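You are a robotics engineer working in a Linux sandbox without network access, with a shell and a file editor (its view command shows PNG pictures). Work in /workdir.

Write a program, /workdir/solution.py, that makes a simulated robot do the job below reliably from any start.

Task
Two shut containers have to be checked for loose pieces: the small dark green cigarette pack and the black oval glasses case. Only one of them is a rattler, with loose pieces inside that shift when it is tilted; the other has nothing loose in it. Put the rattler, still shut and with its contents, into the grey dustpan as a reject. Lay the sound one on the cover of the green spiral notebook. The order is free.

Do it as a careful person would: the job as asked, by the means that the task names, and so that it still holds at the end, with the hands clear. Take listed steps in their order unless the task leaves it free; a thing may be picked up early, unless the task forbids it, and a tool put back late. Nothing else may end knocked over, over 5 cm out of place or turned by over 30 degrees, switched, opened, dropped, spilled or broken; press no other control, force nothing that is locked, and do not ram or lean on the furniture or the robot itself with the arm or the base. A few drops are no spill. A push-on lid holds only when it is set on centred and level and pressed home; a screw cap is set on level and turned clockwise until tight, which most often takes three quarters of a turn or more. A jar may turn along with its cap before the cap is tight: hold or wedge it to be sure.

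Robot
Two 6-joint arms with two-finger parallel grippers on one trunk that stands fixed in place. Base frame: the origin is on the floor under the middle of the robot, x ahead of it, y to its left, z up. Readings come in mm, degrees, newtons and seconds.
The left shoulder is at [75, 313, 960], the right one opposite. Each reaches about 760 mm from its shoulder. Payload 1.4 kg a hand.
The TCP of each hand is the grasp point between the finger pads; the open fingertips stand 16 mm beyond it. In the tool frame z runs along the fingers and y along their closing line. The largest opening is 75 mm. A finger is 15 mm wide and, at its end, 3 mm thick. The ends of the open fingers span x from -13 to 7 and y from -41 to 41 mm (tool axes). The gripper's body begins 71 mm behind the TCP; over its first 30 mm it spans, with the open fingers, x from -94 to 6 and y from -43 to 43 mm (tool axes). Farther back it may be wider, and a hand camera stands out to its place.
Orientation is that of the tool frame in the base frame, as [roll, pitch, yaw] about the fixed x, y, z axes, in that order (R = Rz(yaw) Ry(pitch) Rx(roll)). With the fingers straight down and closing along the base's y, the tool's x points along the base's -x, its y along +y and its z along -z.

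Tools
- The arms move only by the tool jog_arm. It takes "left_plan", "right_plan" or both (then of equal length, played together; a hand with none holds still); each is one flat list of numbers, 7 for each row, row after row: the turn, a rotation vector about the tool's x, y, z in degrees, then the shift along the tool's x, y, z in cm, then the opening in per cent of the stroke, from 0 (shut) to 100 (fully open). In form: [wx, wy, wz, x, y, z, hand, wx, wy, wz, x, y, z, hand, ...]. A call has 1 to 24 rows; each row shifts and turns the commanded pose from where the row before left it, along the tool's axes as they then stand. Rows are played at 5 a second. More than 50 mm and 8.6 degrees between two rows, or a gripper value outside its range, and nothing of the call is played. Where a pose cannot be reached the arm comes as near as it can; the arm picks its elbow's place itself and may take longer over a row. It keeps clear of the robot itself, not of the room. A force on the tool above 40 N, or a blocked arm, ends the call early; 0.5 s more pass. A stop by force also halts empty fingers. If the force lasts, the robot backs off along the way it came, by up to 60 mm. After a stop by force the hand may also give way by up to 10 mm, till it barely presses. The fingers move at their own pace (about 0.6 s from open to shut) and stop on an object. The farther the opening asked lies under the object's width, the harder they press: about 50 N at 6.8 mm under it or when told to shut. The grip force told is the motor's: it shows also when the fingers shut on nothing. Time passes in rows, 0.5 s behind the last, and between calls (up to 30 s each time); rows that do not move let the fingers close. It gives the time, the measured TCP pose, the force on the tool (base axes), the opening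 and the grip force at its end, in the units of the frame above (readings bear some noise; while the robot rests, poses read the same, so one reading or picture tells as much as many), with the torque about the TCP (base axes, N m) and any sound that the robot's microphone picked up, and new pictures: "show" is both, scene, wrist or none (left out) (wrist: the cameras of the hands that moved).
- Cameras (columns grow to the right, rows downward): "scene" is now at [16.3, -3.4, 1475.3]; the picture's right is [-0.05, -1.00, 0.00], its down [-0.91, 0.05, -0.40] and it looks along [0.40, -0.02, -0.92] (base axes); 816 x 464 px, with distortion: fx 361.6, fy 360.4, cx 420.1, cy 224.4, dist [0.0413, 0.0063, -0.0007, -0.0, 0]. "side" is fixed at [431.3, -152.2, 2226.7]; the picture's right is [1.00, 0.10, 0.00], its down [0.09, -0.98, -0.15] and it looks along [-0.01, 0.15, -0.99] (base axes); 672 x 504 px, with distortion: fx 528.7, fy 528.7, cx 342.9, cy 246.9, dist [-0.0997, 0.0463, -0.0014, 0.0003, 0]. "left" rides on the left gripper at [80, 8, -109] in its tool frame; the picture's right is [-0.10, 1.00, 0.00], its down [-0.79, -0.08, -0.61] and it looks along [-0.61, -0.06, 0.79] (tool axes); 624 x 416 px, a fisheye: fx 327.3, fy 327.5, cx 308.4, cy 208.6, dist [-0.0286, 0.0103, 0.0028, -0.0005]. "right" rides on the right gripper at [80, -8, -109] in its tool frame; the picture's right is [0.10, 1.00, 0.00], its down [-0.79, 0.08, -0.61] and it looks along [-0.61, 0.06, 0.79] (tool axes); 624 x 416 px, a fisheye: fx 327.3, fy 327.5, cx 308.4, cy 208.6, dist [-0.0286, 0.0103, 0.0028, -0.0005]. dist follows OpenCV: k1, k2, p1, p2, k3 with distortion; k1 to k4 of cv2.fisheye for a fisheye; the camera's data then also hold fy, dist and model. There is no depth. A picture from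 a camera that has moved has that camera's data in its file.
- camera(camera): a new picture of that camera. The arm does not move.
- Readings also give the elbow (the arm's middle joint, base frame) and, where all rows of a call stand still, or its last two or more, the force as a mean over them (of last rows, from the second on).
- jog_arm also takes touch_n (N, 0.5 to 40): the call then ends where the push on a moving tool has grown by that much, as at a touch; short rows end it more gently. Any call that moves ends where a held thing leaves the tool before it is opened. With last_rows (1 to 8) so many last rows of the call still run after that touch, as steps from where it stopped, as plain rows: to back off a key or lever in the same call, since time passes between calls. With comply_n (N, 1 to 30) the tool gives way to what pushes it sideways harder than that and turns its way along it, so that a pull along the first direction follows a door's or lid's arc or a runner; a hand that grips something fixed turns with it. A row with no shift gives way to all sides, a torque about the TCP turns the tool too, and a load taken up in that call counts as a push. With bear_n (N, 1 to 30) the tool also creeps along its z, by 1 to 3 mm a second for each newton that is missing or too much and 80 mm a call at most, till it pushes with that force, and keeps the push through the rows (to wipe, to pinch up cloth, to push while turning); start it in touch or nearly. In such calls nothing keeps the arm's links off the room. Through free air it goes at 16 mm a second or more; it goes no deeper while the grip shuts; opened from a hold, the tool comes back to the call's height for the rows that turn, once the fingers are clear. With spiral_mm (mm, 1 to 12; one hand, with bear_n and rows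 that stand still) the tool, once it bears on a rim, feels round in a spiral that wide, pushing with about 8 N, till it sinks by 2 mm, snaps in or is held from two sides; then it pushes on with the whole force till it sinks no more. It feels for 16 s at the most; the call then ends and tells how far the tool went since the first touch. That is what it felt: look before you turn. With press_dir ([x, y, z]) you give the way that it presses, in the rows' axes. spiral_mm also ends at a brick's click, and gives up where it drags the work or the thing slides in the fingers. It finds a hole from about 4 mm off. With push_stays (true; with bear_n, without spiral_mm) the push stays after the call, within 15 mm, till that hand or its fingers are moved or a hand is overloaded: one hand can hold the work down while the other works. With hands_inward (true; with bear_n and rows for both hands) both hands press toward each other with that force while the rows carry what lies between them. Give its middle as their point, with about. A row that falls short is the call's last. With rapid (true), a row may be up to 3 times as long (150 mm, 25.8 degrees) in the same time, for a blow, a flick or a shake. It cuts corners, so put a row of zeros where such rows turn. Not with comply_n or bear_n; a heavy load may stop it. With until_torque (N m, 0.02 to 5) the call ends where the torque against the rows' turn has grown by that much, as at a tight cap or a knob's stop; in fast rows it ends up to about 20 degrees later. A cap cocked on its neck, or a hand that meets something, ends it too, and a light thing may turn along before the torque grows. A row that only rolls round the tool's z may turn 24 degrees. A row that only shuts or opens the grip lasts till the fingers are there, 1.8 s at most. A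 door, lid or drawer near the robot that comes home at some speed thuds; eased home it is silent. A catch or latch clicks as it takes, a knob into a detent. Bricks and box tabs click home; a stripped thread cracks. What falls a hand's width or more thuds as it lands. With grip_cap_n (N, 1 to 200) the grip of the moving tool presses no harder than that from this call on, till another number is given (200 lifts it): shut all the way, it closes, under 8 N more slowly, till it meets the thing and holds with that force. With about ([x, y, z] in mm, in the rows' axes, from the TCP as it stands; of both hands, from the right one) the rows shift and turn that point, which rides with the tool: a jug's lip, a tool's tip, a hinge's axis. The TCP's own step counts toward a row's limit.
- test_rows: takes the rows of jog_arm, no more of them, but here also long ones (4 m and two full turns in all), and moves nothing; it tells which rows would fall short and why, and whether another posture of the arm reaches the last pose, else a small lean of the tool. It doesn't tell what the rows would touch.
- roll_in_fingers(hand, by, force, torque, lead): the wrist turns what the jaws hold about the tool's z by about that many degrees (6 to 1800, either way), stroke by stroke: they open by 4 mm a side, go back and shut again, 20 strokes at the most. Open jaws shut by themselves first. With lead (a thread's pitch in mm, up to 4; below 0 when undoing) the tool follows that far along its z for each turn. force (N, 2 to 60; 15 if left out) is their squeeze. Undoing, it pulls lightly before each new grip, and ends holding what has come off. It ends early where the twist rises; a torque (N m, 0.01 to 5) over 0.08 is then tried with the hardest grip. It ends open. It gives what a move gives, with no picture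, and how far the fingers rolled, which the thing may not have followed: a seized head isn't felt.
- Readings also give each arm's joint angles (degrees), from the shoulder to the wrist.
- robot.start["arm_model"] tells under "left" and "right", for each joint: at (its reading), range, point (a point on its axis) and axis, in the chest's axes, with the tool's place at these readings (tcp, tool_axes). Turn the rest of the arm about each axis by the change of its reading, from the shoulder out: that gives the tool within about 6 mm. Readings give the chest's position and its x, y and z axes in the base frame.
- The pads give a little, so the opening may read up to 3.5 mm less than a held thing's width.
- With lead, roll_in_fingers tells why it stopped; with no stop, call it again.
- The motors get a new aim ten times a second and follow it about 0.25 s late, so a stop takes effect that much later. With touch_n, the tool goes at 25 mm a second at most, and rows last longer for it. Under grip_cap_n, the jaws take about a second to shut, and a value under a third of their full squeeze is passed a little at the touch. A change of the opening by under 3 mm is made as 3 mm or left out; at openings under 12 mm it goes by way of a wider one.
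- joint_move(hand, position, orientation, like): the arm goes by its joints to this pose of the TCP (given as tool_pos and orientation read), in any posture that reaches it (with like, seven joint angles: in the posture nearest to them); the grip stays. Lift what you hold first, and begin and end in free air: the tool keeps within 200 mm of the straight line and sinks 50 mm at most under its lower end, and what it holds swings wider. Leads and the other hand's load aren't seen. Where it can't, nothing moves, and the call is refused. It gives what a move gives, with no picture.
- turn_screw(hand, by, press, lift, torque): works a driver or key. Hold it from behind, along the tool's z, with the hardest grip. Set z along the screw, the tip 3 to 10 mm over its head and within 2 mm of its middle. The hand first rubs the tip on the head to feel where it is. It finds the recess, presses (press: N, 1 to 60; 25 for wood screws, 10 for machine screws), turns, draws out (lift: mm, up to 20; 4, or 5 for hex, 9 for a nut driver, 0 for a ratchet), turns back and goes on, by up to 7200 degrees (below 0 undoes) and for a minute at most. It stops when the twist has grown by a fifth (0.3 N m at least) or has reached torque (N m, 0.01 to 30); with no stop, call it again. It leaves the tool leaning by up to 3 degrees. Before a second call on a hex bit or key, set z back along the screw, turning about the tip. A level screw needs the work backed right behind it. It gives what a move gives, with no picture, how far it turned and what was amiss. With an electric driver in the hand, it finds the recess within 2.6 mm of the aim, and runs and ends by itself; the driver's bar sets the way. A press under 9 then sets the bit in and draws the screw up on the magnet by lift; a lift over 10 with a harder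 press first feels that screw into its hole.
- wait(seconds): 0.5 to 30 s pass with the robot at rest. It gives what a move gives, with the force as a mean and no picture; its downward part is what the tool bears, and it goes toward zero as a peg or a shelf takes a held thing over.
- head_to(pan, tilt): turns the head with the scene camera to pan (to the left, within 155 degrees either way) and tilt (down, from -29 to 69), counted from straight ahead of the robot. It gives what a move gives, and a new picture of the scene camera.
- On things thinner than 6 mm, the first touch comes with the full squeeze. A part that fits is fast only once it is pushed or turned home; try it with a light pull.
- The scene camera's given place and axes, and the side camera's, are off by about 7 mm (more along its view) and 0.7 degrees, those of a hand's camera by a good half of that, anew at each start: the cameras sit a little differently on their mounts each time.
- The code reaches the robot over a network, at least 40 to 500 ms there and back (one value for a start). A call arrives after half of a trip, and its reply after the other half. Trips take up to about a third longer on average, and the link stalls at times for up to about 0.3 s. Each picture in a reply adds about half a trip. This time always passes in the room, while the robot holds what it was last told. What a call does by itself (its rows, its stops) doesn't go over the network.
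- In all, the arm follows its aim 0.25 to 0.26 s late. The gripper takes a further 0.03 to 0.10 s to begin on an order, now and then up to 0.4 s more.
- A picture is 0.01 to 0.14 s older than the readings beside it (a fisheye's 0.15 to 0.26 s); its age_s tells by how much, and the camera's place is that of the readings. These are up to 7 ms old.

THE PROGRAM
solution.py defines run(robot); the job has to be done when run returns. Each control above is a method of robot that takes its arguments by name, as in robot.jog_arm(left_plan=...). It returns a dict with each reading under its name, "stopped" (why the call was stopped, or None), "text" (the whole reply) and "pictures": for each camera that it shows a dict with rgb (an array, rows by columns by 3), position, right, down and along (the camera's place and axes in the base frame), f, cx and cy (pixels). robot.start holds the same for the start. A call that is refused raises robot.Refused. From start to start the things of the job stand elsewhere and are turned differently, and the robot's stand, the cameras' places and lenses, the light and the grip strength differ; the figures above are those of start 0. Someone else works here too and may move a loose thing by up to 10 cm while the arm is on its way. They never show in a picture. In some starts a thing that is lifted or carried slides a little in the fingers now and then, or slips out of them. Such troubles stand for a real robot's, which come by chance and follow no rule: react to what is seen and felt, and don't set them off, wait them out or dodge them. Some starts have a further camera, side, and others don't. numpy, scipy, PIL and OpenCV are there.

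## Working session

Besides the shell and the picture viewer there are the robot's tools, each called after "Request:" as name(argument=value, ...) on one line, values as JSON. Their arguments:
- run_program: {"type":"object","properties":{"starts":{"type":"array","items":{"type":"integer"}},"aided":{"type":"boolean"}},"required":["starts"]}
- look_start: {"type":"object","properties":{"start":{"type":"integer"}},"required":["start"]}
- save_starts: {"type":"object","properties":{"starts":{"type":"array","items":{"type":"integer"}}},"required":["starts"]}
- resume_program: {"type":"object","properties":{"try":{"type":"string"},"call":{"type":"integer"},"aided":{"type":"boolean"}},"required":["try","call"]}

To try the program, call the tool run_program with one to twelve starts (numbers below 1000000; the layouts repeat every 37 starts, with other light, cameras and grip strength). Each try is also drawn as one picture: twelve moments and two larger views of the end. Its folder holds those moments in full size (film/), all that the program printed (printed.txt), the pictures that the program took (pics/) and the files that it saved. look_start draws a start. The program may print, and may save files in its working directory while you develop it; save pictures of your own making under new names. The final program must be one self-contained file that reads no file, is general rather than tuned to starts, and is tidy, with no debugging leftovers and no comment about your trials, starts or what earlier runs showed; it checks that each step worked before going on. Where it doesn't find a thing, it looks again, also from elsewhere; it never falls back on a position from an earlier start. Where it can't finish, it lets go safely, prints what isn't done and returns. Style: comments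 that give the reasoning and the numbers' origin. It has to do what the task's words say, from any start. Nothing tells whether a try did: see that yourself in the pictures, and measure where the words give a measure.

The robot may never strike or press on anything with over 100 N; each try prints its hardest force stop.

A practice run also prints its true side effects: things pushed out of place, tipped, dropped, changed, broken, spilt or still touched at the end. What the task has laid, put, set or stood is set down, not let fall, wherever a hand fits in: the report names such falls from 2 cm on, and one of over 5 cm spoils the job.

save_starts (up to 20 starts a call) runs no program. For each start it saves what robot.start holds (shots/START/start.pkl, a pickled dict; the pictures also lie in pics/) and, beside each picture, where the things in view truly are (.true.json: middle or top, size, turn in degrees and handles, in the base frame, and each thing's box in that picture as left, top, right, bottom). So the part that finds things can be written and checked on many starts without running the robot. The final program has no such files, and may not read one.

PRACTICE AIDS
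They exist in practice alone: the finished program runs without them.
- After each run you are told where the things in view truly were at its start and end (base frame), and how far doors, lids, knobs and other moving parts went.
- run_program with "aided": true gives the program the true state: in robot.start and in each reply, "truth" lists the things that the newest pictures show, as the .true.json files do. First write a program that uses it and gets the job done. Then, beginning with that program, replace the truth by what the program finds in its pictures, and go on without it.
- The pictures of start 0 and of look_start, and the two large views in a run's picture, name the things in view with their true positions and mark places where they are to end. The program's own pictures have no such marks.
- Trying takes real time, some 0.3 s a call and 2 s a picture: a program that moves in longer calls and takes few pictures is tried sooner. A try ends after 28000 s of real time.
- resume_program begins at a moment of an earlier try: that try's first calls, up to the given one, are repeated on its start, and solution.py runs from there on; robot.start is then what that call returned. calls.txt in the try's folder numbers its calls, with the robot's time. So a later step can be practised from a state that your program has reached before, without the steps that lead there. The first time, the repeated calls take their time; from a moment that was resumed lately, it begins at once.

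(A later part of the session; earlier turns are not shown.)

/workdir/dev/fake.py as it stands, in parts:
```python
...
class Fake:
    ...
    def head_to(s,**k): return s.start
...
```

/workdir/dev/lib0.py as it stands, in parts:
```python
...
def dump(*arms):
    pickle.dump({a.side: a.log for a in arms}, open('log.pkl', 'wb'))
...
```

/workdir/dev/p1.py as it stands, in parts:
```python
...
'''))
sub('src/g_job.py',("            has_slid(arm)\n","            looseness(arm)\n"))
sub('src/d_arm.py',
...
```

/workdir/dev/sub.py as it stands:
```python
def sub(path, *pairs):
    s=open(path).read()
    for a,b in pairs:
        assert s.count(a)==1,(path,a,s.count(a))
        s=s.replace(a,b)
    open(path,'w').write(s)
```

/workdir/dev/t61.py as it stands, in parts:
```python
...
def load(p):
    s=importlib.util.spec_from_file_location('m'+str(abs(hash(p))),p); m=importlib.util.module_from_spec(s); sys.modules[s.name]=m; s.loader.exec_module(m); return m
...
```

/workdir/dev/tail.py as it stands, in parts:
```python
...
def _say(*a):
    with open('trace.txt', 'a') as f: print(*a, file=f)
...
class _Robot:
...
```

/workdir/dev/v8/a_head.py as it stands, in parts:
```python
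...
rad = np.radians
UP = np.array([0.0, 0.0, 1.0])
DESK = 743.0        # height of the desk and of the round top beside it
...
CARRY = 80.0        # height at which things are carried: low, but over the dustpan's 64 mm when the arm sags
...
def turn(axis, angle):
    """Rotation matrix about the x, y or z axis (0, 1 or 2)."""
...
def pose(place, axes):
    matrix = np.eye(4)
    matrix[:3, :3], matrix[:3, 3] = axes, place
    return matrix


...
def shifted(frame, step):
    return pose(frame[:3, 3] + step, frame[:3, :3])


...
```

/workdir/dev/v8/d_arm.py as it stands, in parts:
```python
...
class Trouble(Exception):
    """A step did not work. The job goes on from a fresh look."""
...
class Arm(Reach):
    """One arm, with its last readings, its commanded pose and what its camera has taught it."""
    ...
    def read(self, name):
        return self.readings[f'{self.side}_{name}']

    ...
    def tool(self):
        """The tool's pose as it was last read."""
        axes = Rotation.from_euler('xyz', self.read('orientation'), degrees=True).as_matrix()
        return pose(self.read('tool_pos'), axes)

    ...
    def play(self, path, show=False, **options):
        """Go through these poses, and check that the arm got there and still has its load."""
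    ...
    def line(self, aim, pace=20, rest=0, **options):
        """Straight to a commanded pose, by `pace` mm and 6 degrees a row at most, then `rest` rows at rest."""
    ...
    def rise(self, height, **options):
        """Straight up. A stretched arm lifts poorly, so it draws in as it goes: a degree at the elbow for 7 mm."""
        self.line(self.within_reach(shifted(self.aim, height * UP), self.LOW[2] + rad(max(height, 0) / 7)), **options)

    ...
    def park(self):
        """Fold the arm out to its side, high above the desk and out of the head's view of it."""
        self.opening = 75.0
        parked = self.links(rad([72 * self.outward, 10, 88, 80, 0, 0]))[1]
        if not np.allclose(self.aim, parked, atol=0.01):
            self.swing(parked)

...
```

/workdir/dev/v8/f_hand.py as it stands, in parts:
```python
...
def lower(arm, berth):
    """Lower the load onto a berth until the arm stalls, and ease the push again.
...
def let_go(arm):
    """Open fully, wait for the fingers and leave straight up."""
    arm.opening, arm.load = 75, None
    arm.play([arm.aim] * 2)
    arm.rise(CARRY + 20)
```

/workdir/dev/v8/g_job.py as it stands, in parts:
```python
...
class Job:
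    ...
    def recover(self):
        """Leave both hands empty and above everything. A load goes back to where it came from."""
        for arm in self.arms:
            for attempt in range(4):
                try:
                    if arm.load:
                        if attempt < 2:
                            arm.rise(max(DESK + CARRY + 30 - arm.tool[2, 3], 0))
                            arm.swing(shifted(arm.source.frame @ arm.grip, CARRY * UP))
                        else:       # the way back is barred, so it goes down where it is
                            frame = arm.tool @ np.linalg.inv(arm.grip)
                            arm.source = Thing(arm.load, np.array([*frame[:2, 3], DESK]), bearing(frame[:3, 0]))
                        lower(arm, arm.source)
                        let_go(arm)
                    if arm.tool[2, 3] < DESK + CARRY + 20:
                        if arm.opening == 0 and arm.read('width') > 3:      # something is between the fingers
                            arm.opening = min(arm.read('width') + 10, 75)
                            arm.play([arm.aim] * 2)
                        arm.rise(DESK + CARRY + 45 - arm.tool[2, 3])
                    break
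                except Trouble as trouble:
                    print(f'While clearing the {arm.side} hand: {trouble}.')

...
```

View /workdir/dev/m1.png

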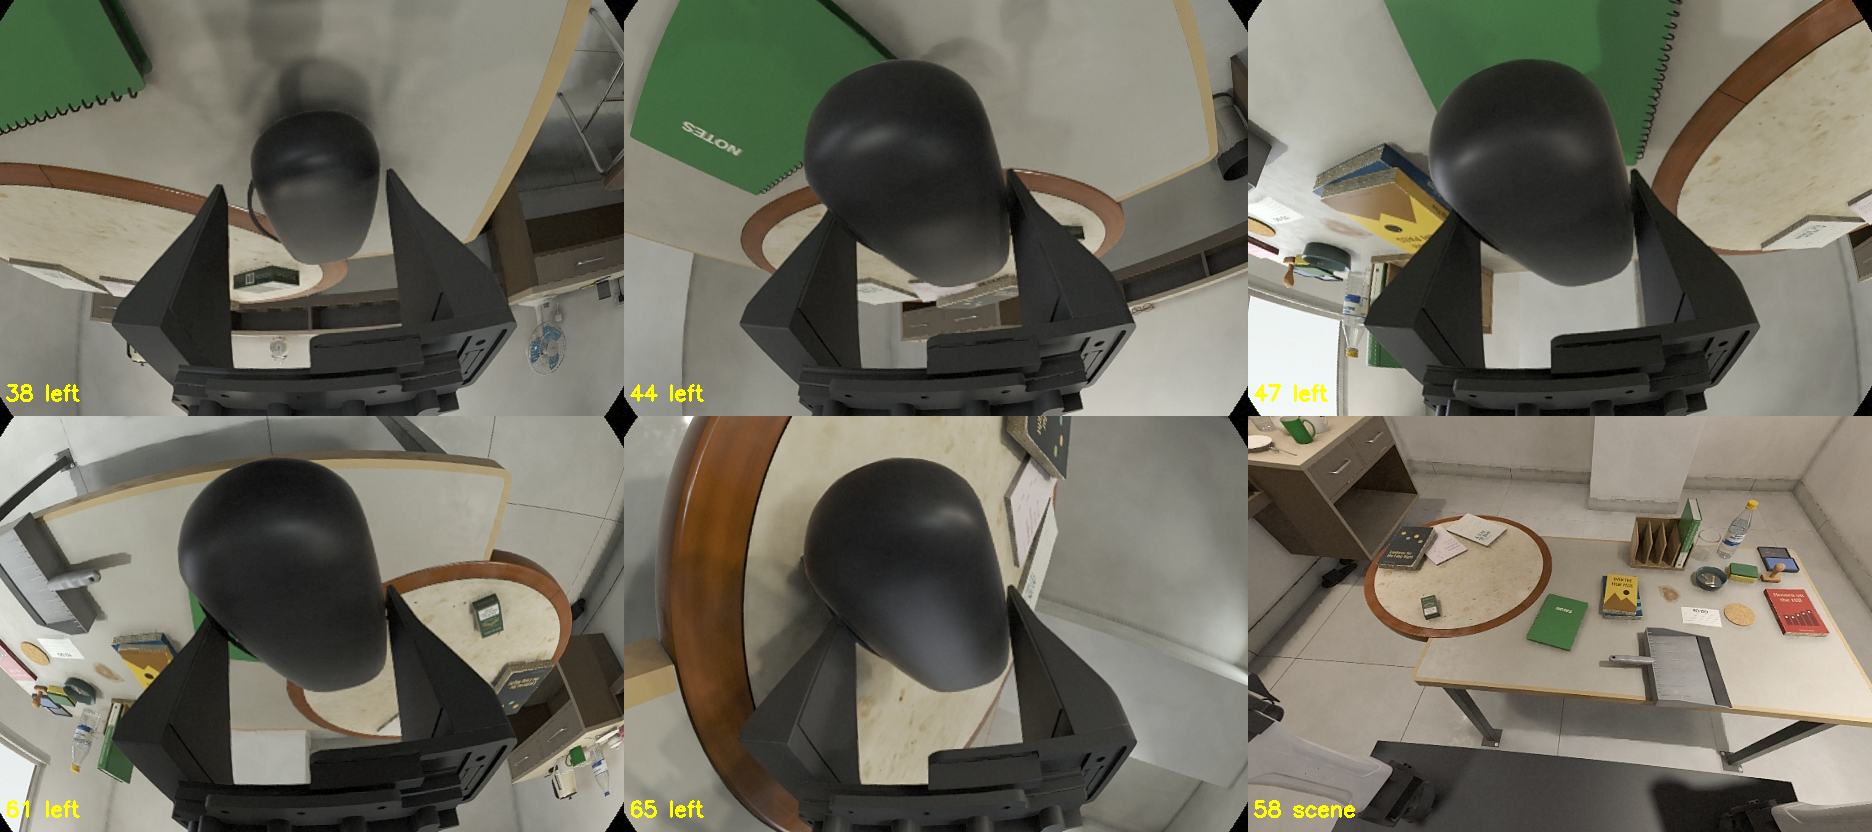

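```bash
cd /workdir && cat dev/e24.py; echo ------; cat dev/k.py; echo ------; cat dev/build.sh; echo -----; cat dev/tail.py | head -120; grep -n "def let_go" src/*.py
```

```text
def run(robot):
    robot=_Robot(robot)
    try:
        robot.start=robot.jog_arm(left_plan=[0,0,0,0,0,0,100],right_plan=[0,0,0,0,0,0,100],show='both')
        J=Job(robot)
        K=KIND
        J.postures[K]=UPSET[K]; J.checks[CASE].shifts=[0]; J.checks[PACK].shifts=[0]; J.missing=lambda:[K] if not J.moves[K] else []
        J.arms[0].offset=np.array([4.7,-13.1,7.7])
        J.work()
    except Trouble as e: _say('TROUBLE',e)
    finally: _pickle.dump(_LOG, open('log.pkl', 'wb'))
------
KIND=CASE
------
#!/bin/sh
cd /workdir
python - "$@" <<'P'
import glob,sys
s='\n\n'.join(open(f).read().strip('\n')+'\n' for f in sorted(glob.glob('src/*.py')))
for f in sys.argv[1:]: s+=open(f).read()
open('solution.py','w').write(s)
P
python -c "import solution"
-----


# ---- development logging (not part of the final program)
import pickle as _pickle, time as _time
_LOG = []
def _say(*a):
    with open('trace.txt', 'a') as f: print(*a, file=f)
def _n(v, d=0): return '[' + ' '.join('%.*f' % (d, x) for x in np.ravel(v)) + ']'
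def _th(t): return '%s %s %.0f' % (t.kind.name.split()[-1], _n(t.place), np.degrees(wrap(t.yaw)))
_PH = ['']; _CUR = ['']
class _Robot:
    def __init__(s, r): s.r = r; s.start = r.start; s.Refused = r.Refused; s.n = 0; _LOG.append(dict(call='start', r=r.start, ph='', n=0))
    def __getattr__(s, name):
        def call(**k):
            s.n += 1; r = getattr(s.r, name)(**k); _LOG.append(dict(call=name, k=k, r=r, ph=_PH[-1], n=s.n)); _Robot.last = s.n; return r
        return call
def _truth():
    for e in _LOG[::-1]:
        if e['r'].get('pictures'): return {t['name']: t for t in e['r'].get('truth') or []}
def _wrap(name, after=None, owner=None):
    f = getattr(owner, name) if owner else globals()[name]
    def g(*a, **k):
        for x in a:
            if isinstance(x, Thing) and not after: _CUR[0] = x.kind.name
        if not after: _PH.append(name); _say('==', name, *[_th(x) for x in a if isinstance(x, Thing)])
        try: out = f(*a, **k)
        except Trouble as t:
            if not after: _say('!!', name, t)
            raise
        finally:
            if not after: _PH.pop()
        if after: after(out, *a, **k)
        elif isinstance(out, float): _say('  ->', round(out, 2))
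        return out
    setattr(owner, name, g) if owner else globals().__setitem__(name, g)
def _sight(s, view, *a, **k):
    t = _truth().get(s.thing.kind.name); _LOG[-1].setdefault('sight', []).append((s.thing.kind.name, s.thing.place, s.thing.yaw, s.tilt, s.seen, s.quality))
    _say('   see', _th(s.thing), '' if s.thing.kind in (PACK, CASE, NOTEBOOK, DUSTPAN) else 'UPSET%d' % s.thing.kind.size[2], 'q%.2f s%.2f' % (s.quality, s.seen), _n(Rotation.from_matrix(s.tilt).as_rotvec(degrees=True)[:2], 1), 'TRUE %s %s t%s' % (_n(t['centre']), t['yaw'], t['tilt']) if t else '')
_play = Arm.play
def _logged(a, path, *x, **k):
    try: _play(a, path, *x, **k)
    finally:
        r = a.readings; _LOG[-1].update(side=a.side, aim=a.aim, load=a.load and a.load.name, grip=a.grip, mount=a.mount, offset=a.offset)
        _say('%d %s t%.1f n%d at%s err%s e%.0f F%s w%.1f g%.0f' % (_Robot.last, a.side[0], r['time_s'], len(path), _n(a.tool[:3, 3]), _n(a.tool[:3, 3] - a.aim[:3, 3]), a.read('joint angles')[3], _n(a.read('contact_force')), a.read('width'), a.read('grasp_force')), (lambda t: 'T%s t%s' % (_n(t['centre']), t['tilt']) if t else '')(_tr(_CUR[0])), r.get('heard') or '', (r['stopped'] or '')[:150])
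Arm.play = _logged
for _f in ('find_from_afar', 'find_from_hand'): _wrap(_f, _sight)
for _f in ('pull_in', 'pick_up', 'lower'): _wrap(_f)
for _f in ('survey', 'recover'): _wrap(_f, None, Job)
def _tr(name):
    for e in _LOG[::-1]:
        for t in e['r'].get('truth') or []:
            if t['name'] == name: return t
def _sunk(out, arm):
    t = _tr(arm.load.name)
    _say('   held', _n(arm.grip[:3, 3], 1), round(out), 'TRUE dz %.0f t%s' % (arm.tool[2, 3] - t['centre'][2] + arm.load.size[2] / 2, t['tilt']) if t else '')
_wrap('looseness', _sunk)
_wrap('strap_side', lambda out, *a: _say('   strap %.2f' % out))
_wrap('tilt', lambda out, c, *a: _say('   check', _n(c.shifts, 3), c.sounds, c.done), Check)
_wrap('goals_have_moved', lambda out, j, a: _say('   goals moved', out), Job)
_wrap('plan', lambda out, j, k: _say('   plan', out[0].side, 'lean %.0f shift %.0f' % (np.degrees(np.arccos(-out[1][2, 2])), np.hypot(*out[1][:2, 3])), _th(out[2])), Job)
_run = run
def run(robot):
    try: _run(_Robot(robot))
    finally: _pickle.dump(_LOG, open('log.pkl', 'wb'))
src/f_hand.py:221:def let_go(arm):
```

```bash
cd /workdir && python - <<'EOF'
import sys,pickle,numpy as np; sys.path.insert(0,'dev')
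from sub import sub
sub('src/f_hand.py',
('''    """Open fully, wait for the fingers and leave straight up."""
    arm.opening, arm.load = 75, None
    arm.play([arm.aim] * 2)
    arm.rise(CARRY + 20)
''','''    """Open fully, wait for the fingers and leave straight up.

    The case and its strap fill the open fingers so nearly that they can stay wedged. So the fingers feel
    for them from 40 mm up, where 65 mm clears a case that lies. That squares it, and it is taken down again.
    """
    def open_to(width):
        arm.opening = width
        arm.play([arm.aim] * 2)

    arm.load, down = None, shifted(arm.aim, -4 * UP)        # friction stops a sinking arm short
    for _ in range(4):
        open_to(75)
        arm.rise(40)
        open_to(65)
        if arm.read('width') < 68:
            arm.opening = 75
            arm.rise(CARRY - 20)
            return
        arm.line(down)
    raise Trouble(f'something stays wedged in the {arm.side} hand')
'''))
sub('src/g_job.py',
('''                        lower(arm, arm.source)
                        let_go(arm)
                    if arm.tool[2, 3] < DESK + CARRY + 20:
                        if arm.opening == 0 and arm.read('width') > 3:      # something is between the fingers
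                            arm.opening = min(arm.read('width') + 10, 75)
                            arm.play([arm.aim] * 2)
                        arm.rise(DESK + CARRY + 45 - arm.tool[2, 3])
''','''                        lower(arm, arm.source)
                    # Low fingers that are not shut may have something between them.
                    if arm.load or arm.tool[2, 3] < DESK + CARRY and arm.read('width') > 3:
                        let_go(arm)
                    if arm.tool[2, 3] < DESK + CARRY + 20:
                        arm.rise(DESK + CARRY + 45 - arm.tool[2, 3])
'''))
L=pickle.load(open('runs/062_start1161/log.pkl','rb'))
e=[e for e in L if e['n']==54][0]
open('dev/e30.py','w').write(f'''

def run(robot):
    robot=_Robot(robot)
    Arm.fit_camera=lambda s:None
    try:
        _CUR[0]='glasses case'
        a=Arm(robot,'left'); a.aim=np.array({e['aim'].tolist()}); a.opening=0
        let_go(a); a.park()
        robot.head_to(pan=5,tilt=55)
    except Trouble as e: _say('TROUBLE',e)
    finally: _pickle.dump(_LOG, open('log.pkl', 'wb'))
''')
EOF
sh dev/build.sh dev/tail.py dev/e30.py; awk 'length>120' src/*.py | wc -l
```

```text
0
```

Request:
resume_program(try="062_start1161", call=54, aided=true)

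```text
start 1161: the program ran to its end; ended at 150 s after 16 calls; force stops 0; side effects: glasses case is still touched; picture: runs/063_start1161/film.png
truly, at the start (base frame, mm): cigarette pack middle [709.0, 509.0, 753.0], turned -66.0 degrees; dustpan middle [470.0, -240.0, 775.0], turned -86.0 degrees; glasses case middle [496.0, 307.0, 763.0], turned 79.0 degrees; notebook middle [621.0, 99.0, 749.0], turned -103.0 degrees
truly, at the end (base frame, mm): cigarette pack middle [627.0, 539.0, 753.0], turned -62.0 degrees; dustpan middle [470.0, -240.0, 775.0], turned -86.0 degrees; glasses case middle [620.0, 100.0, 776.0], turned -2.0 degrees; notebook middle [621.0, 99.0, 749.0], turned -103.0 degrees; cover of the yellow paperback book middle [748.0, -112.0, 775.0], turned to -0.0 degrees (shut 0.0, open 180.0); front half of the yellow paperback book middle [748.0, -112.0, 772.0], turned to -0.0 degrees (shut 0.0, open 180.0); yellow paperback book middle [748.0, -112.0, 765.0], turned -94.0 degrees; cover of the blue paperback book middle [750.0, -115.0, 760.0], turned to -0.0 degrees (shut 0.0, open 180.0); front half of the blue paperback book middle [750.0, -115.0, 756.0], turned to -0.0 degrees (shut 0.0, open 180.0); blue paperback book middle [750.0, -115.0, 747.0], turned -86.0 degrees
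truly, parts that move: cigarette pack lid turns from 0 (shut) to 150 (open) degrees: -0 at the start, -0 to -0 on the way, -0 at the end; cover of the pale pink paperback book turns from 0 (shut) to 180 (open) degrees: -0 at the start, -0 to -0 on the way, -0 at the end; front half of the pale pink paperback book turns from 0 (shut) to 180 (open) degrees: -0 at the start, -0 to -0 on the way, -0 at the end; cover of the black paperback book turns from 0 (shut) to 180 (open) degrees: -0 at the start, -0 to -0 on the way, -0 at the end; front half of the black paperback book turns from 0 (shut) to 180 (open) degrees: -0 at the start, -0 to -0 on the way, -0 at the end; cover of the white paperback book turns from 0 (shut) to 180 (open) degrees: -0 at the start, -0 to -0 on the way, -0 at the end; front half of the white paperback book turns from 0 (shut) to 180 (open) degrees: -0 at the start, -0 to -0 on the way, -0 at the end; cover of the yellow paperback book turns from 0 (shut) to 180 (open) degrees: -0 at the start, -0 to -0 on the way, -0 at the end
```

```bash
cd /workdir && cat runs/063_start1161/trace.txt
```

```text
1 l t132.0 n2 at[614 93 784] err[0 1 1] e43 F[-7 3 0] w74.9 g0 T[620 101 776] t1  
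2 l t133.2 n3 at[608 96 804] err[-5 3 -19] e38 F[-2 2 -3] w74.9 g0 T[613 104 794] t3  
3 l t134.5 n2 at[608 96 804] err[-4 3 -19] e38 F[1 0 -1] w71.9 g21 T[613 104 795] t3  
4 l t135.8 n3 at[615 93 785] err[1 1 6] e42 F[6 -3 0] w71.9 g21 T[621 101 776] t1  
5 l t136.8 n2 at[615 93 784] err[1 1 5] e42 F[-5 1 1] w74.9 g0 T[621 101 776] t1  
6 l t138.0 n3 at[611 94 807] err[-3 2 -12] e37 F[-1 1 -2] w74.9 g0 T[617 102 798] t2  
7 l t139.0 n2 at[610 95 805] err[-4 3 -14] e37 F[-5 2 0] w72.3 g22 T[615 102 796] t2  
8 l t140.2 n3 at[615 92 784] err[0 -0 5] e42 F[5 -2 2] w71.9 g22 T[620 100 776] t1  
9 l t141.2 n2 at[615 92 784] err[1 0 5] e42 F[-1 1 1] w74.9 g0 T[621 100 776] t1  
10 l t142.6 n3 at[610 94 807] err[-4 3 -12] e37 F[-13 5 -2] w74.9 g0 T[616 101 799] t2  
11 l t143.8 n2 at[611 93 807] err[-3 2 -11] e37 F[7 -2 -1] w72.3 g22 T[616 101 798] t2  
12 l t145.0 n3 at[615 92 784] err[1 -0 5] e42 F[4 -1 2] w72.3 g22 T[621 100 776] t1  
13 l t146.0 n2 at[615 92 784] err[1 -0 5] e42 F[-0 1 2] w74.9 g0 T[621 100 776] t1  
14 l t147.2 n3 at[611 94 806] err[-4 2 -13] e37 F[-8 3 -2] w74.9 g0 T[616 101 797] t2  
15 l t148.4 n2 at[611 93 807] err[-3 2 -12] e37 F[7 -3 0] w72.6 g21 T[616 101 798] t2  
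16 l t150.2 n3 at[615 92 784] err[0 0 5] e42 F[-5 2 1] w72.3 g22 T[620 100 776] t1  
TROUBLE something stays wedged in the left hand
```

```bash
cd /workdir && sed -i "s/'T%s t%s' % (_n(t\['centre'\]), t\['tilt'\]) if t else '')(_tr/'T%s y%s t%s' % (_n(t['centre']), t['yaw'], t['tilt']) if t else '')(_tr/" dev/tail.py && grep -c "y%s t%s" dev/tail.py && python - <<'EOF'
import pickle,numpy as np
L=pickle.load(open('runs/062_start1161/log.pkl','rb'))
for e in L:
    if 38<=e['n']<=57 and e['call']=='jog_arm':
        t=[t for t in e['r'].get('truth') or [] if t['name']=='glasses case']
        from scipy.spatial.transform import Rotation as R
        A=R.from_euler('xyz',e['r']['left_orientation'],degrees=True).as_matrix()
        print(e['n'],e['r']['left_tool_pos'],'handyaw %.1f'%(np.degrees(np.arctan2(A[1,1],A[0,1]))-90),'lean %.0f'%np.degrees(np.arccos(-A[2,2])),'roll %.1f'%np.degrees(np.arcsin(A[2,1])),e['r']['left_width'],t and (t[0]['centre'],t[0]['yaw'],t[0]['tilt']))
EOF
python - <<'EOF'
import pickle,glob,numpy as np
# widths at release and clearance in all logged runs
W=[]
for f in sorted(glob.glob('/workdir/runs/0[456]*/trace.txt')):
    lines=open(f).read().split('\n'); cur=None
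    for i,l in enumerate(lines):
        if l.startswith('== lower case'):
            import re
            m=re.search(r' w(\S+) g',lines[i+1])
            if m: W.append(float(m.group(1)))
W=np.array(W); print(len(W),np.percentile(W,[0,10,25,50,75,90,100]))
EOF
```

```text
1
38 [490.5, 250.3, 786.0] handyaw 77.7 lean 30 roll -1.1 74.9 ([496.0, 307.0, 763.0], 79.0, 1)
39 [492.3, 261.0, 761.8] handyaw 77.0 lean 29 roll -1.0 74.9 ([496.0, 307.0, 763.0], 79.0, 1)
40 [492.2, 260.9, 762.5] handyaw 76.9 lean 29 roll -1.0 74.9 ([496.0, 307.0, 763.0], 79.0, 1)
41 [497.4, 302.4, 762.8] handyaw 77.2 lean 28 roll -0.2 74.9 ([495.0, 311.0, 763.0], 88.0, 1)
42 [497.6, 302.2, 763.1] handyaw 77.2 lean 28 roll -0.2 71.3 ([495.0, 311.0, 763.0], 89.0, 1)
43 [494.9, 302.8, 847.9] handyaw 77.3 lean 28 roll 1.1 71.3 ([492.0, 311.0, 847.0], 89.0, 1)
44 [520.3, 178.2, 846.6] handyaw 45.5 lean 28 roll 0.3 71.3 ([522.0, 189.0, 845.0], 57.0, 1)
45 [522.2, 176.7, 847.9] handyaw 44.9 lean 27 roll -0.2 71.3 ([524.0, 188.0, 847.0], 56.0, 2)
46 [518.4, 178.0, 845.4] handyaw 44.8 lean 27 roll 0.3 71.3 ([521.0, 190.0, 844.0], 56.0, 2)
47 [610.5, 101.5, 851.3] handyaw -12.6 lean 28 roll -0.3 71.3 ([619.0, 109.0, 849.0], -2.0, 2)
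49 [610.2, 95.3, 793.7] handyaw -13.3 lean 28 roll -0.1 71.3 ([618.0, 103.0, 791.0], -2.0, 2)
51 [610.8, 96.0, 783.6] handyaw -13.4 lean 28 roll -0.3 71.3 ([618.0, 103.0, 780.0], -3.0, 2)
52 [611.4, 95.0, 778.6] handyaw -13.4 lean 29 roll -0.3 71.3 ([619.0, 102.0, 776.0], -3.0, 2)
53 [614.6, 93.4, 777.6] handyaw -13.5 lean 30 roll -0.3 71.3 ([623.0, 101.0, 776.0], -3.0, 1)
54 [612.9, 94.0, 781.1] handyaw -13.5 lean 28 roll -0.2 71.3 ([621.0, 102.0, 779.0], -3.0, 2)
55 [614.3, 93.1, 783.9] handyaw -13.6 lean 28 roll -0.2 74.9 ([620.0, 101.0, 776.0], -2.0, 1)
56 [588.6, 102.8, 868.7] handyaw -13.7 lean 27 roll -0.0 74.9 ([594.0, 110.0, 860.0], -3.0, 2)
57 [149.1, 569.5, 999.7] handyaw 72.1 lean 2 roll 0.3 74.9 ([150.0, 573.0, 991.0], 84.0, 27)
134 [51.2  66.73 68.1  69.   69.5  70.1  71.8 ]
```

```bash
cd /workdir && python - <<'EOF'
s=open('dev/e30.py').read()
s=s.replace("let_go(a); a.park()","EXP(a)").replace("        robot.head_to(pan=5,tilt=55)\n","")
s+='''
def open_to(a,w):
    a.opening=w; a.play([a.aim]*2)
def twist(tool,deg,dz=0):
    return pose(tool[:3,3]+dz*UP,turn(2,rad(deg))@tool[:3,:3])
def feel(a):
    a.rise(40); open_to(a,65); _say('STUCK' if a.read('width')>68 else 'FREE'); return a.read('width')>68
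def axis(a): return np.cross(a.aim[:3,1],UP)
'''
open('dev/e31.py','w').write(s)
open('dev/k.py','w').write('''
def EXP(a):
    down=shifted(a.aim,-4*UP)
    open_to(a,75); feel(a); a.line(down); open_to(a,75)
    _say('twist wrong way'); a.line(twist(down,-12,-8)); 
    if not feel(a): return
    down=twist(down,-12); a.line(down); open_to(a,75)
    _say('twist right way'); a.line(twist(down,12,-8)); 
    if not feel(a): return
    down=twist(down,12); a.line(down); open_to(a,75)
    _say('glide'); a.line(shifted(down,44*axis(a)),pace=8)
    if not feel(a): return
    down=shifted(down,44*axis(a)); a.line(down); open_to(a,75)
    _say('glide back'); a.line(shifted(down,-44*axis(a)),pace=8)
    feel(a)
''')
EOF
sh dev/build.sh dev/tail.py dev/e31.py dev/k.py
```

```text
(no output)
```

Request:
resume_program(try="062_start1161", call=54, aided=true)

```text
start 1161: the program ran to its end; ended at 147 s after 13 calls; force stops 0; side effects: none; picture: runs/064_start1161/film.png
truly, at the start (base frame, mm): cigarette pack middle [709.0, 509.0, 753.0], turned -66.0 degrees; dustpan middle [470.0, -240.0, 775.0], turned -86.0 degrees; glasses case middle [496.0, 307.0, 763.0], turned 79.0 degrees; notebook middle [621.0, 99.0, 749.0], turned -103.0 degrees
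truly, at the end (base frame, mm): cigarette pack middle [627.0, 539.0, 753.0], turned -62.0 degrees; dustpan middle [470.0, -240.0, 775.0], turned -86.0 degrees; glasses case middle [632.0, 91.0, 776.0], turned -16.0 degrees; notebook middle [621.0, 99.0, 749.0], turned -103.0 degrees; cover of the yellow paperback book middle [748.0, -112.0, 775.0], turned to -0.0 degrees (shut 0.0, open 180.0); front half of the yellow paperback book middle [748.0, -112.0, 772.0], turned to -0.0 degrees (shut 0.0, open 180.0); yellow paperback book middle [748.0, -112.0, 765.0], turned -94.0 degrees; cover of the blue paperback book middle [750.0, -115.0, 760.0], turned to -0.0 degrees (shut 0.0, open 180.0); front half of the blue paperback book middle [750.0, -115.0, 756.0], turned to -0.0 degrees (shut 0.0, open 180.0); blue paperback book middle [750.0, -115.0, 747.0], turned -86.0 degrees
truly, parts that move: cover of the yellow paperback book turns from 0 (shut) to 180 (open) degrees: -0 at the start, -0 to -0 on the way, -0 at the end; front half of the yellow paperback book turns from 0 (shut) to 180 (open) degrees: -0 at the start, -0 to -0 on the way, -0 at the end; cover of the blue paperback book turns from 0 (shut) to 180 (open) degrees: -0 at the start, -0 to -0 on the way, -0 at the end; front half of the blue paperback book turns from 0 (shut) to 180 (open) degrees: -0 at the start, -0 to -0 on the way, -0 at the end
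```

```bash
cd /workdir && cat runs/064_start1161/trace.txt
```

```text
1 l t132.0 n2 at[614 93 784] err[0 1 1] e43 F[-7 3 0] w74.9 g0 T[620 101 776] y-2.0 t1  
2 l t133.2 n3 at[608 96 804] err[-5 3 -19] e38 F[-2 2 -3] w74.9 g0 T[613 104 794] y-2.0 t3  
3 l t134.3 n2 at[608 96 804] err[-4 4 -19] e38 F[0 0 -1] w71.9 g21 T[613 104 795] y-2.0 t3  
STUCK
4 l t135.5 n3 at[616 93 786] err[1 1 7] e42 F[-3 1 2] w71.9 g21 T[622 101 778] y-2.0 t1  
5 l t136.5 n2 at[616 92 784] err[2 1 6] e42 F[2 -0 1] w74.9 g0 T[622 100 776] y-3.0 t1  
twist wrong way
6 l t137.5 n2 at[618 89 781] err[4 -3 11] e43 F[6 -3 2] w74.9 g0 T[620 95 776] y-20.0 t1  
7 l t138.7 n3 at[612 92 800] err[-2 0 -11] e39 F[3 -1 -2] w74.9 g0 T[620 95 776] y-20.0 t0  
8 l t140.1 n2 at[611 92 799] err[-3 1 -11] e39 F[-10 4 0] w69.3 g23 T[618 95 776] y-20.0 t0  
STUCK
9 l t141.1 n2 at[623 88 798] err[9 -4 19] e41 F[10 -3 5] w69.3 g22 T[631 91 776] y-20.0 t1  
10 l t142.5 n2 at[623 87 799] err[9 -5 20] e41 F[-0 -0 0] w74.9 g0 T[631 91 776] y-20.0 t1  
twist right way
11 l t143.5 n2 at[618 90 781] err[4 -2 10] e43 F[4 -1 0] w74.9 g0 T[634 96 776] y-19.0 t2  
12 l t144.9 n3 at[614 93 802] err[-1 1 -8] e38 F[8 -3 -2] w74.9 g0 T[634 97 776] y-18.0 t1  
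13 l t146.7 n2 at[613 94 802] err[-2 2 -9] e39 F[-0 1 -1] w64.0 g0 T[632 91 776] y-16.0 t15  
FREE
```

```bash
cd /workdir && python - <<'EOF'
import sys; sys.path.insert(0,'dev')
s=open('src/f_hand.py').read()
i=s.index('def let_go(arm):')
s=s[:i]+'''def let_go(arm):
    """Open fully, wait for the fingers and leave straight up.

    A case that lies 10 degrees askew in the fingers fills their whole opening and may stay wedged. So
    they shut a little once they are just over its top. If it has come along, it is taken down again,
    and the open fingers slide down it with a twist, which lets it come square.
    """
    def open_to(width):
        arm.opening = width
        arm.play([arm.aim] * 2)

    arm.load = None
    open_to(75)
    for twist in TWISTS:
        down = arm.aim
        arm.rise(55)            # the arm's friction swallows up to 20 mm of this
        open_to(65)
        if arm.read('width') < 68:
            arm.opening = 75
            arm.rise(CARRY - 35)
            return
        arm.line(shifted(down, -4 * UP))
        open_to(75)
        arm.line(pose(down[:3, 3] - 12 * UP, turn(2, twist) @ down[:3, :3]))
        arm.rise(12)
    raise Trouble(f'something stays wedged in the {arm.side} hand')
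'''
open('src/f_hand.py','w').write(s)
open('dev/k.py','w').write('''
TWISTS=rad([12,-12,12,-12])
def EXP(a): let_go(a)
''')
EOF
tail -5 src/f_hand.py; sh dev/build.sh dev/tail.py dev/e31.py dev/k.py
```

```text
        arm.line(shifted(down, -4 * UP))
        open_to(75)
        arm.line(pose(down[:3, 3] - 12 * UP, turn(2, twist) @ down[:3, :3]))
        arm.rise(12)
    raise Trouble(f'something stays wedged in the {arm.side} hand')
```

Request:
resume_program(try="062_start1161", call=54, aided=true)

```text
start 1161: the program ran to its end; ended at 151 s after 16 calls; force stops 0; side effects: none; picture: runs/065_start1161/film.png
truly, at the start (base frame, mm): cigarette pack middle [709.0, 509.0, 753.0], turned -66.0 degrees; dustpan middle [470.0, -240.0, 775.0], turned -86.0 degrees; glasses case middle [496.0, 307.0, 763.0], turned 79.0 degrees; notebook middle [621.0, 99.0, 749.0], turned -103.0 degrees
truly, at the end (base frame, mm): cigarette pack middle [627.0, 539.0, 753.0], turned -62.0 degrees; dustpan middle [470.0, -240.0, 775.0], turned -86.0 degrees; glasses case middle [618.0, 99.0, 776.0], turned -4.0 degrees; notebook middle [621.0, 99.0, 749.0], turned -103.0 degrees; cover of the yellow paperback book middle [748.0, -112.0, 775.0], turned to -0.0 degrees (shut 0.0, open 180.0); front half of the yellow paperback book middle [748.0, -112.0, 772.0], turned to -0.0 degrees (shut 0.0, open 180.0); yellow paperback book middle [748.0, -112.0, 765.0], turned -94.0 degrees; cover of the blue paperback book middle [750.0, -115.0, 760.0], turned to -0.0 degrees (shut 0.0, open 180.0); front half of the blue paperback book middle [750.0, -115.0, 756.0], turned to -0.0 degrees (shut 0.0, open 180.0); blue paperback book middle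 [750.0, -115.0, 747.0], turned -86.0 degrees
truly, parts that move: cover of the yellow paperback book turns from 0 (shut) to 180 (open) degrees: -0 at the start, -0 to -0 on the way, -0 at the end; front half of the yellow paperback book turns from 0 (shut) to 180 (open) degrees: -0 at the start, -0 to -0 on the way, -0 at the end; cover of the blue paperback book turns from 0 (shut) to 180 (open) degrees: -0 at the start, -0 to -0 on the way, -0 at the end; front half of the blue paperback book turns from 0 (shut) to 180 (open) degrees: -0 at the start, -0 to -0 on the way, -0 at the end
```

```bash
cd /workdir && cat runs/065_start1161/trace.txt; sed -i 's/\[12,-12,12,-12\]/[0,0,0,0]/' dev/k.py; sh dev/build.sh dev/tail.py dev/e31.py dev/k.py
```

```text
1 l t132.0 n2 at[614 93 784] err[0 1 1] e43 F[-7 3 0] w74.9 g0 T[620 101 776] y-2.0 t1  
2 l t133.2 n3 at[605 96 822] err[-3 2 -16] e39 F[0 1 -2] w74.9 g0 T[611 104 812] y-3.0 t2  
3 l t134.5 n2 at[605 97 824] err[-4 3 -13] e40 F[-4 2 -2] w71.9 g21 T[611 104 816] y-2.0 t2  
4 l t135.7 n3 at[614 92 784] err[-0 0 5] e43 F[-1 1 1] w71.9 g21 T[620 100 776] y-2.0 t0  
5 l t136.7 n2 at[615 92 784] err[0 0 6] e43 F[-6 3 0] w74.9 g0 T[620 100 776] y-2.0 t0  
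6 l t137.9 n2 at[619 90 783] err[4 -1 13] e39 F[-14 6 2] w74.9 g0 T[624 99 776] y8.0 t1  
7 l t138.8 n1 at[616 92 784] err[1 0 2] e39 F[-15 7 -0] w74.9 g0 T[620 101 776] y8.0 t1  
8 l t140.2 n3 at[602 97 824] err[-3 2 -14] e39 F[12 -4 -2] w74.9 g0 T[607 106 815] y8.0 t2  
9 l t141.4 n2 at[602 98 829] err[-3 3 -9] e40 F[-2 2 -2] w71.9 g22 T[606 106 820] y9.0 t2  
10 l t142.7 n3 at[614 92 784] err[0 0 5] e38 F[-12 6 0] w71.9 g20 T[619 101 776] y8.0 t1  
11 l t144.5 n2 at[615 94 785] err[1 2 6] e38 F[-6 2 -0] w74.9 g0 T[618 101 776] y8.0 t1  
12 l t145.5 n2 at[614 93 777] err[-1 1 7] e42 F[11 -5 1] w74.9 g0 T[618 98 776] y-4.0 t1  
13 l t146.3 n1 at[614 93 778] err[-1 1 -5] e42 F[-6 2 -2] w74.9 g0 T[618 98 776] y-4.0 t1  
14 l t147.6 n3 at[608 94 827] err[-1 1 -11] e39 F[-3 0 -2] w74.9 g0 T[618 99 776] y-4.0 t0  
15 l t149.3 n2 at[607 94 830] err[-1 -0 -8] e39 F[-1 -1 -1] w64.0 g0 T[618 99 776] y-4.0 t0  
16 l t150.5 n3 at[597 98 873] err[-0 -0 -10] e39 F[-0 -0 -2] w74.9 g0 T[618 99 776] y-4.0 t0  
```

Request:
resume_program(try="062_start1161", call=54, aided=true)

```text
start 1161: the program ran to its end; ended at 143 s after 10 calls; force stops 0; side effects: none; picture: runs/066_start1161/film.png
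truly, at the start (base frame, mm): cigarette pack middle [709.0, 509.0, 753.0], turned -66.0 degrees; dustpan middle [470.0, -240.0, 775.0], turned -86.0 degrees; glasses case middle [496.0, 307.0, 763.0], turned 79.0 degrees; notebook middle [621.0, 99.0, 749.0], turned -103.0 degrees
truly, at the end (base frame, mm): cigarette pack middle [627.0, 539.0, 753.0], turned -62.0 degrees; dustpan middle [470.0, -240.0, 775.0], turned -86.0 degrees; glasses case middle [619.0, 101.0, 776.0], turned -10.0 degrees; notebook middle [621.0, 99.0, 749.0], turned -103.0 degrees; cover of the yellow paperback book middle [748.0, -112.0, 775.0], turned to -0.0 degrees (shut 0.0, open 180.0); front half of the yellow paperback book middle [748.0, -112.0, 772.0], turned to -0.0 degrees (shut 0.0, open 180.0); yellow paperback book middle [748.0, -112.0, 765.0], turned -94.0 degrees; cover of the blue paperback book middle [750.0, -115.0, 760.0], turned to -0.0 degrees (shut 0.0, open 180.0); front half of the blue paperback book middle [750.0, -115.0, 756.0], turned to -0.0 degrees (shut 0.0, open 180.0); blue paperback book middle [750.0, -115.0, 747.0], turned -86.0 degrees
truly, parts that move: cover of the yellow paperback book turns from 0 (shut) to 180 (open) degrees: -0 at the start, -0 to -0 on the way, -0 at the end; front half of the yellow paperback book turns from 0 (shut) to 180 (open) degrees: -0 at the start, -0 to -0 on the way, -0 at the end; cover of the blue paperback book turns from 0 (shut) to 180 (open) degrees: -0 at the start, -0 to -0 on the way, -0 at the end; front half of the blue paperback book turns from 0 (shut) to 180 (open) degrees: -0 at the start, -0 to -0 on the way, -0 at the end
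```

```bash
cd /workdir && cat runs/066_start1161/trace.txt; sed -i 's/\[0,0,0,0\]/[-12,12,-12,12]/' dev/k.py; sh dev/build.sh dev/tail.py dev/e31.py dev/k.py
```

```text
1 l t132.0 n2 at[614 93 784] err[0 1 1] e43 F[-7 3 0] w74.9 g0 T[620 101 776] y-2.0 t1  
2 l t133.2 n3 at[605 97 822] err[-4 3 -16] e40 F[2 -0 -2] w74.9 g0 T[611 104 812] y-3.0 t2  
3 l t134.5 n2 at[605 96 825] err[-4 3 -13] e40 F[1 -0 -3] w71.9 g21 T[610 104 816] y-2.0 t2  
4 l t135.7 n3 at[614 92 784] err[-0 0 5] e42 F[0 0 1] w71.9 g21 T[620 100 776] y-3.0 t1  
5 l t136.7 n2 at[616 92 782] err[1 0 3] e43 F[2 -2 1] w74.9 g0 T[621 100 776] y-3.0 t1  
6 l t137.7 n1 at[617 92 778] err[3 0 8] e44 F[-6 2 2] w74.9 g0 T[621 100 776] y-5.0 t1  
7 l t138.5 n1 at[614 92 779] err[-0 1 -4] e44 F[6 -2 -2] w74.9 g0 T[620 100 776] y-6.0 t0  
8 l t139.7 n3 at[607 95 828] err[-1 1 -10] e40 F[-10 4 -2] w74.9 g0 T[619 101 776] y-10.0 t0  
9 l t141.4 n2 at[609 94 833] err[0 0 -4] e40 F[5 -1 -1] w64.0 g0 T[619 101 776] y-10.0 t0  
10 l t142.7 n3 at[597 99 871] err[-1 1 -12] e40 F[3 -1 -4] w74.9 g0 T[619 101 776] y-10.0 t0  
```

Request:
resume_program(try="062_start1161", call=54, aided=true)

```text
start 1161: the program ran to its end; ended at 143 s after 10 calls; force stops 0; side effects: none; picture: runs/067_start1161/film.png
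truly, at the start (base frame, mm): cigarette pack middle [709.0, 509.0, 753.0], turned -66.0 degrees; dustpan middle [470.0, -240.0, 775.0], turned -86.0 degrees; glasses case middle [496.0, 307.0, 763.0], turned 79.0 degrees; notebook middle [621.0, 99.0, 749.0], turned -103.0 degrees
truly, at the end (base frame, mm): cigarette pack middle [627.0, 539.0, 753.0], turned -62.0 degrees; dustpan middle [470.0, -240.0, 775.0], turned -86.0 degrees; glasses case middle [623.0, 94.0, 776.0], turned -16.0 degrees; notebook middle [621.0, 99.0, 749.0], turned -103.0 degrees; cover of the yellow paperback book middle [748.0, -112.0, 775.0], turned to -0.0 degrees (shut 0.0, open 180.0); front half of the yellow paperback book middle [748.0, -112.0, 772.0], turned to -0.0 degrees (shut 0.0, open 180.0); yellow paperback book middle [748.0, -112.0, 765.0], turned -94.0 degrees; cover of the blue paperback book middle [750.0, -115.0, 760.0], turned to -0.0 degrees (shut 0.0, open 180.0); front half of the blue paperback book middle [750.0, -115.0, 756.0], turned to -0.0 degrees (shut 0.0, open 180.0); blue paperback book middle [750.0, -115.0, 747.0], turned -86.0 degrees
truly, parts that move: cover of the yellow paperback book turns from 0 (shut) to 180 (open) degrees: -0 at the start, -0 to -0 on the way, -0 at the end; front half of the yellow paperback book turns from 0 (shut) to 180 (open) degrees: -0 at the start, -0 to -0 on the way, -0 at the end; cover of the blue paperback book turns from 0 (shut) to 180 (open) degrees: -0 at the start, -0 to -0 on the way, -0 at the end; front half of the blue paperback book turns from 0 (shut) to 180 (open) degrees: -0 at the start, -0 to -0 on the way, -0 at the end
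```

```bash
cd /workdir && cat runs/067_start1161/trace.txt
```

```text
1 l t132.0 n2 at[614 93 784] err[0 1 1] e43 F[-7 3 0] w74.9 g0 T[620 101 776] y-2.0 t1  
2 l t133.2 n3 at[605 96 822] err[-3 2 -16] e39 F[0 1 -2] w74.9 g0 T[611 104 812] y-3.0 t2  
3 l t134.5 n2 at[605 97 824] err[-4 3 -13] e40 F[-4 2 -2] w71.9 g21 T[611 104 816] y-2.0 t2  
4 l t135.7 n3 at[614 92 784] err[0 0 5] e43 F[-3 1 1] w71.9 g21 T[621 100 776] y-3.0 t1  
5 l t136.7 n2 at[614 92 784] err[0 1 5] e43 F[-1 1 1] w74.9 g0 T[621 100 776] y-3.0 t1  
6 l t137.7 n2 at[618 89 782] err[4 -3 12] e43 F[8 -3 2] w74.9 g0 T[623 94 776] y-16.0 t1  
7 l t138.5 n1 at[615 90 782] err[0 -1 -1] e43 F[-2 1 -1] w74.9 g0 T[623 94 776] y-16.0 t0  
8 l t139.7 n3 at[608 94 828] err[-1 0 -10] e40 F[-6 2 -2] w74.9 g0 T[623 94 776] y-16.0 t1  
9 l t141.5 n2 at[610 93 836] err[1 -1 -2] e39 F[5 -2 1] w64.0 g0 T[623 94 776] y-16.0 t1  
10 l t142.7 n3 at[597 97 872] err[-0 -1 -11] e39 F[0 1 -3] w74.9 g0 T[623 94 776] y-16.0 t1  
```

```bash
cd /workdir && python - <<'EOF'
s=open('src/f_hand.py').read()
i=s.index('def let_go(arm):')
s=s[:i]+'''def let_go(arm):
    """Open fully, wait for the fingers and leave straight up.

    A case that lies 10 degrees askew in the fingers fills their whole opening and may stay wedged. So
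    they shut a little once they are just over its top. If it has come along, it is taken down again,
    and the open fingers slide down its sides to their tips, which lets it come square.
    """
    def open_to(width):
        arm.opening = width
        arm.play([arm.aim] * 2)

    arm.load, down = None, arm.aim
    open_to(75)
    for depth in (14, 17, 20, 23):
        arm.rise(55)            # the arm's friction swallows up to 20 mm of this
        open_to(65)
        if arm.read('width') < 68:
            arm.opening = 75
            arm.rise(CARRY - 35)
            return
        arm.line(down)
        open_to(75)
        arm.rise(-depth)
        arm.line(down)
    raise Trouble(f'something stays wedged in the {arm.side} hand')
'''
open('src/f_hand.py','w').write(s)
EOF
sh dev/build.sh dev/tail.py dev/e31.py dev/k.py
```

```text
(no output)
```

Request:
resume_program(try="062_start1161", call=54, aided=true)

```text
start 1161: the program ran to its end; ended at 143 s after 10 calls; force stops 0; side effects: none; picture: runs/068_start1161/film.png
truly, at the start (base frame, mm): cigarette pack middle [709.0, 509.0, 753.0], turned -66.0 degrees; dustpan middle [470.0, -240.0, 775.0], turned -86.0 degrees; glasses case middle [496.0, 307.0, 763.0], turned 79.0 degrees; notebook middle [621.0, 99.0, 749.0], turned -103.0 degrees
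truly, at the end (base frame, mm): cigarette pack middle [627.0, 539.0, 753.0], turned -62.0 degrees; dustpan middle [470.0, -240.0, 775.0], turned -86.0 degrees; glasses case middle [619.0, 101.0, 776.0], turned -13.0 degrees; notebook middle [621.0, 99.0, 749.0], turned -103.0 degrees; cover of the yellow paperback book middle [748.0, -112.0, 775.0], turned to -0.0 degrees (shut 0.0, open 180.0); front half of the yellow paperback book middle [748.0, -112.0, 772.0], turned to -0.0 degrees (shut 0.0, open 180.0); yellow paperback book middle [748.0, -112.0, 765.0], turned -94.0 degrees; cover of the blue paperback book middle [750.0, -115.0, 760.0], turned to -0.0 degrees (shut 0.0, open 180.0); front half of the blue paperback book middle [750.0, -115.0, 756.0], turned to -0.0 degrees (shut 0.0, open 180.0); blue paperback book middle [750.0, -115.0, 747.0], turned -86.0 degrees
truly, parts that move: cover of the yellow paperback book turns from 0 (shut) to 180 (open) degrees: -0 at the start, -0 to -0 on the way, -0 at the end; front half of the yellow paperback book turns from 0 (shut) to 180 (open) degrees: -0 at the start, -0 to -0 on the way, -0 at the end; cover of the blue paperback book turns from 0 (shut) to 180 (open) degrees: -0 at the start, -0 to -0 on the way, -0 at the end; front half of the blue paperback book turns from 0 (shut) to 180 (open) degrees: -0 at the start, -0 to -0 on the way, -0 at the end
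```

```bash
cd /workdir && cat runs/068_start1161/trace.txt; grep -n -B14 -A8 "did not glide" runs/062_start1156/trace.txt | cut -c1-130
```

```text
1 l t132.0 n2 at[614 93 784] err[0 1 1] e43 F[-7 3 0] w74.9 g0 T[620 101 776] y-2.0 t1  
2 l t133.2 n3 at[605 97 822] err[-4 3 -16] e40 F[2 -0 -2] w74.9 g0 T[611 104 812] y-3.0 t2  
3 l t134.5 n2 at[605 96 825] err[-4 3 -13] e40 F[1 -0 -3] w71.9 g21 T[610 104 816] y-2.0 t2  
4 l t135.8 n3 at[612 93 786] err[-2 1 4] e42 F[-6 3 1] w71.9 g21 T[619 101 778] y-2.0 t1  
5 l t136.8 n2 at[615 92 788] err[1 0 5] e41 F[-8 2 0] w74.9 g0 T[619 100 776] y-3.0 t1  
6 l t137.6 n1 at[619 91 782] err[5 -1 14] e42 F[-0 0 3] w74.9 g0 T[620 100 776] y-6.0 t0  
7 l t138.4 n1 at[615 92 784] err[1 0 1] e41 F[-4 2 -0] w74.9 g0 T[620 100 776] y-7.0 t0  
8 l t139.6 n3 at[608 95 828] err[-0 1 -10] e38 F[1 1 -2] w74.9 g0 T[619 101 776] y-13.0 t0  
9 l t141.4 n2 at[607 96 830] err[-2 2 -8] e40 F[-1 1 -2] w64.0 g0 T[619 101 776] y-13.0 t0  
10 l t142.6 n3 at[597 99 872] err[0 1 -11] e39 F[-1 0 -4] w74.9 g0 T[619 101 776] y-13.0 t0  
61-   plan left lean 20 shift 5 case [472 36 755] 62
62-== pick_up case [411 264 742] 147
63-25 l t76.9 n10 at[333 317 859] err[2 1 -0] e132 F[4 0 0] w74.9 g0 T[407 262 763] t0  
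64-   see case [409 262 742] 146  q0.90 s1.00 [0.6 -0.4] TRUE [407 262 763] -33.0 t0
65-   strap 0.53
66-26 l t78.7 n4 at[355 294 821] err[3 0 4] e134 F[0 -0 3] w74.9 g0 T[407 262 763] t0  
67-   see case [409 261 741] 146  q0.86 s1.00 [1.0 -0.3] TRUE [407 262 763] -33.0 t0
68-   strap 0.66
69-27 l t80.3 n3 at[361 287 785] err[3 0 4] e134 F[0 2 2] w74.9 g0 T[407 262 763] t0  
70-   see case [418 257 727] 148  q0.68 s1.00 [0.5 1.9] TRUE [407 262 763] -33.0 t0
71-   strap 0.24
72-28 l t82.8 n7 at[370 280 758] err[-5 5 23] e134 F[-10 5 30] w74.9 g0 T[407 262 763] t0  
73-29 l t83.8 n2 at[370 280 760] err[-5 5 1] e134 F[0 2 2] w74.9 g0 T[407 262 763] t0  
74-30 l t85.8 n6 at[377 273 760] err[-39 23 -2] e124 F[-8 8 7] w74.9 g0 T[407 262 763] t0  
75:!! pick_up the fingers did not glide along the glasses case
76-== recover
77-31 l t87.7 n6 at[415 253 864] err[-0 3 -5] e114 F[0 -0 -3] w74.9 g0 T[409 262 763] t1  
78-== survey
79-32 l t90.2 n9 at[150 565 998] err[3 -2 -6] e89 F[-1 -3 -4] w74.9 g0 T[409 262 763] t1  
80-   see pack [668 308 743] 11  q0.97 s1.00 [0.0 0.0] TRUE [652 306 753] -80.0 t0
81-   see case [420 261 743] 151  q1.00 s1.00 [0.0 0.0] TRUE [409 262 763] -30.0 t1
82-   see notebook [479 33 743] 62  q1.00 s1.00 [0.0 0.0] TRUE [466 34 749] -28.0 t0
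83-   see dustpan [489 -254 743] 91  q0.94 s1.00 [0.0 0.0] TRUE [473 -318 775] 90.0 t0
```

```bash
cd /workdir && sed -i "s/for _f in ('pull_in', 'pick_up', 'lower'): _wrap(_f)/for _f in ('pull_in', 'pick_up', 'lower', 'let_go'): _wrap(_f)/" dev/tail.py && sh dev/build.sh dev/tail.py && mkdir -p dev/v9 && cp src/*.py dev/v9/
```

```text
(no output)
```

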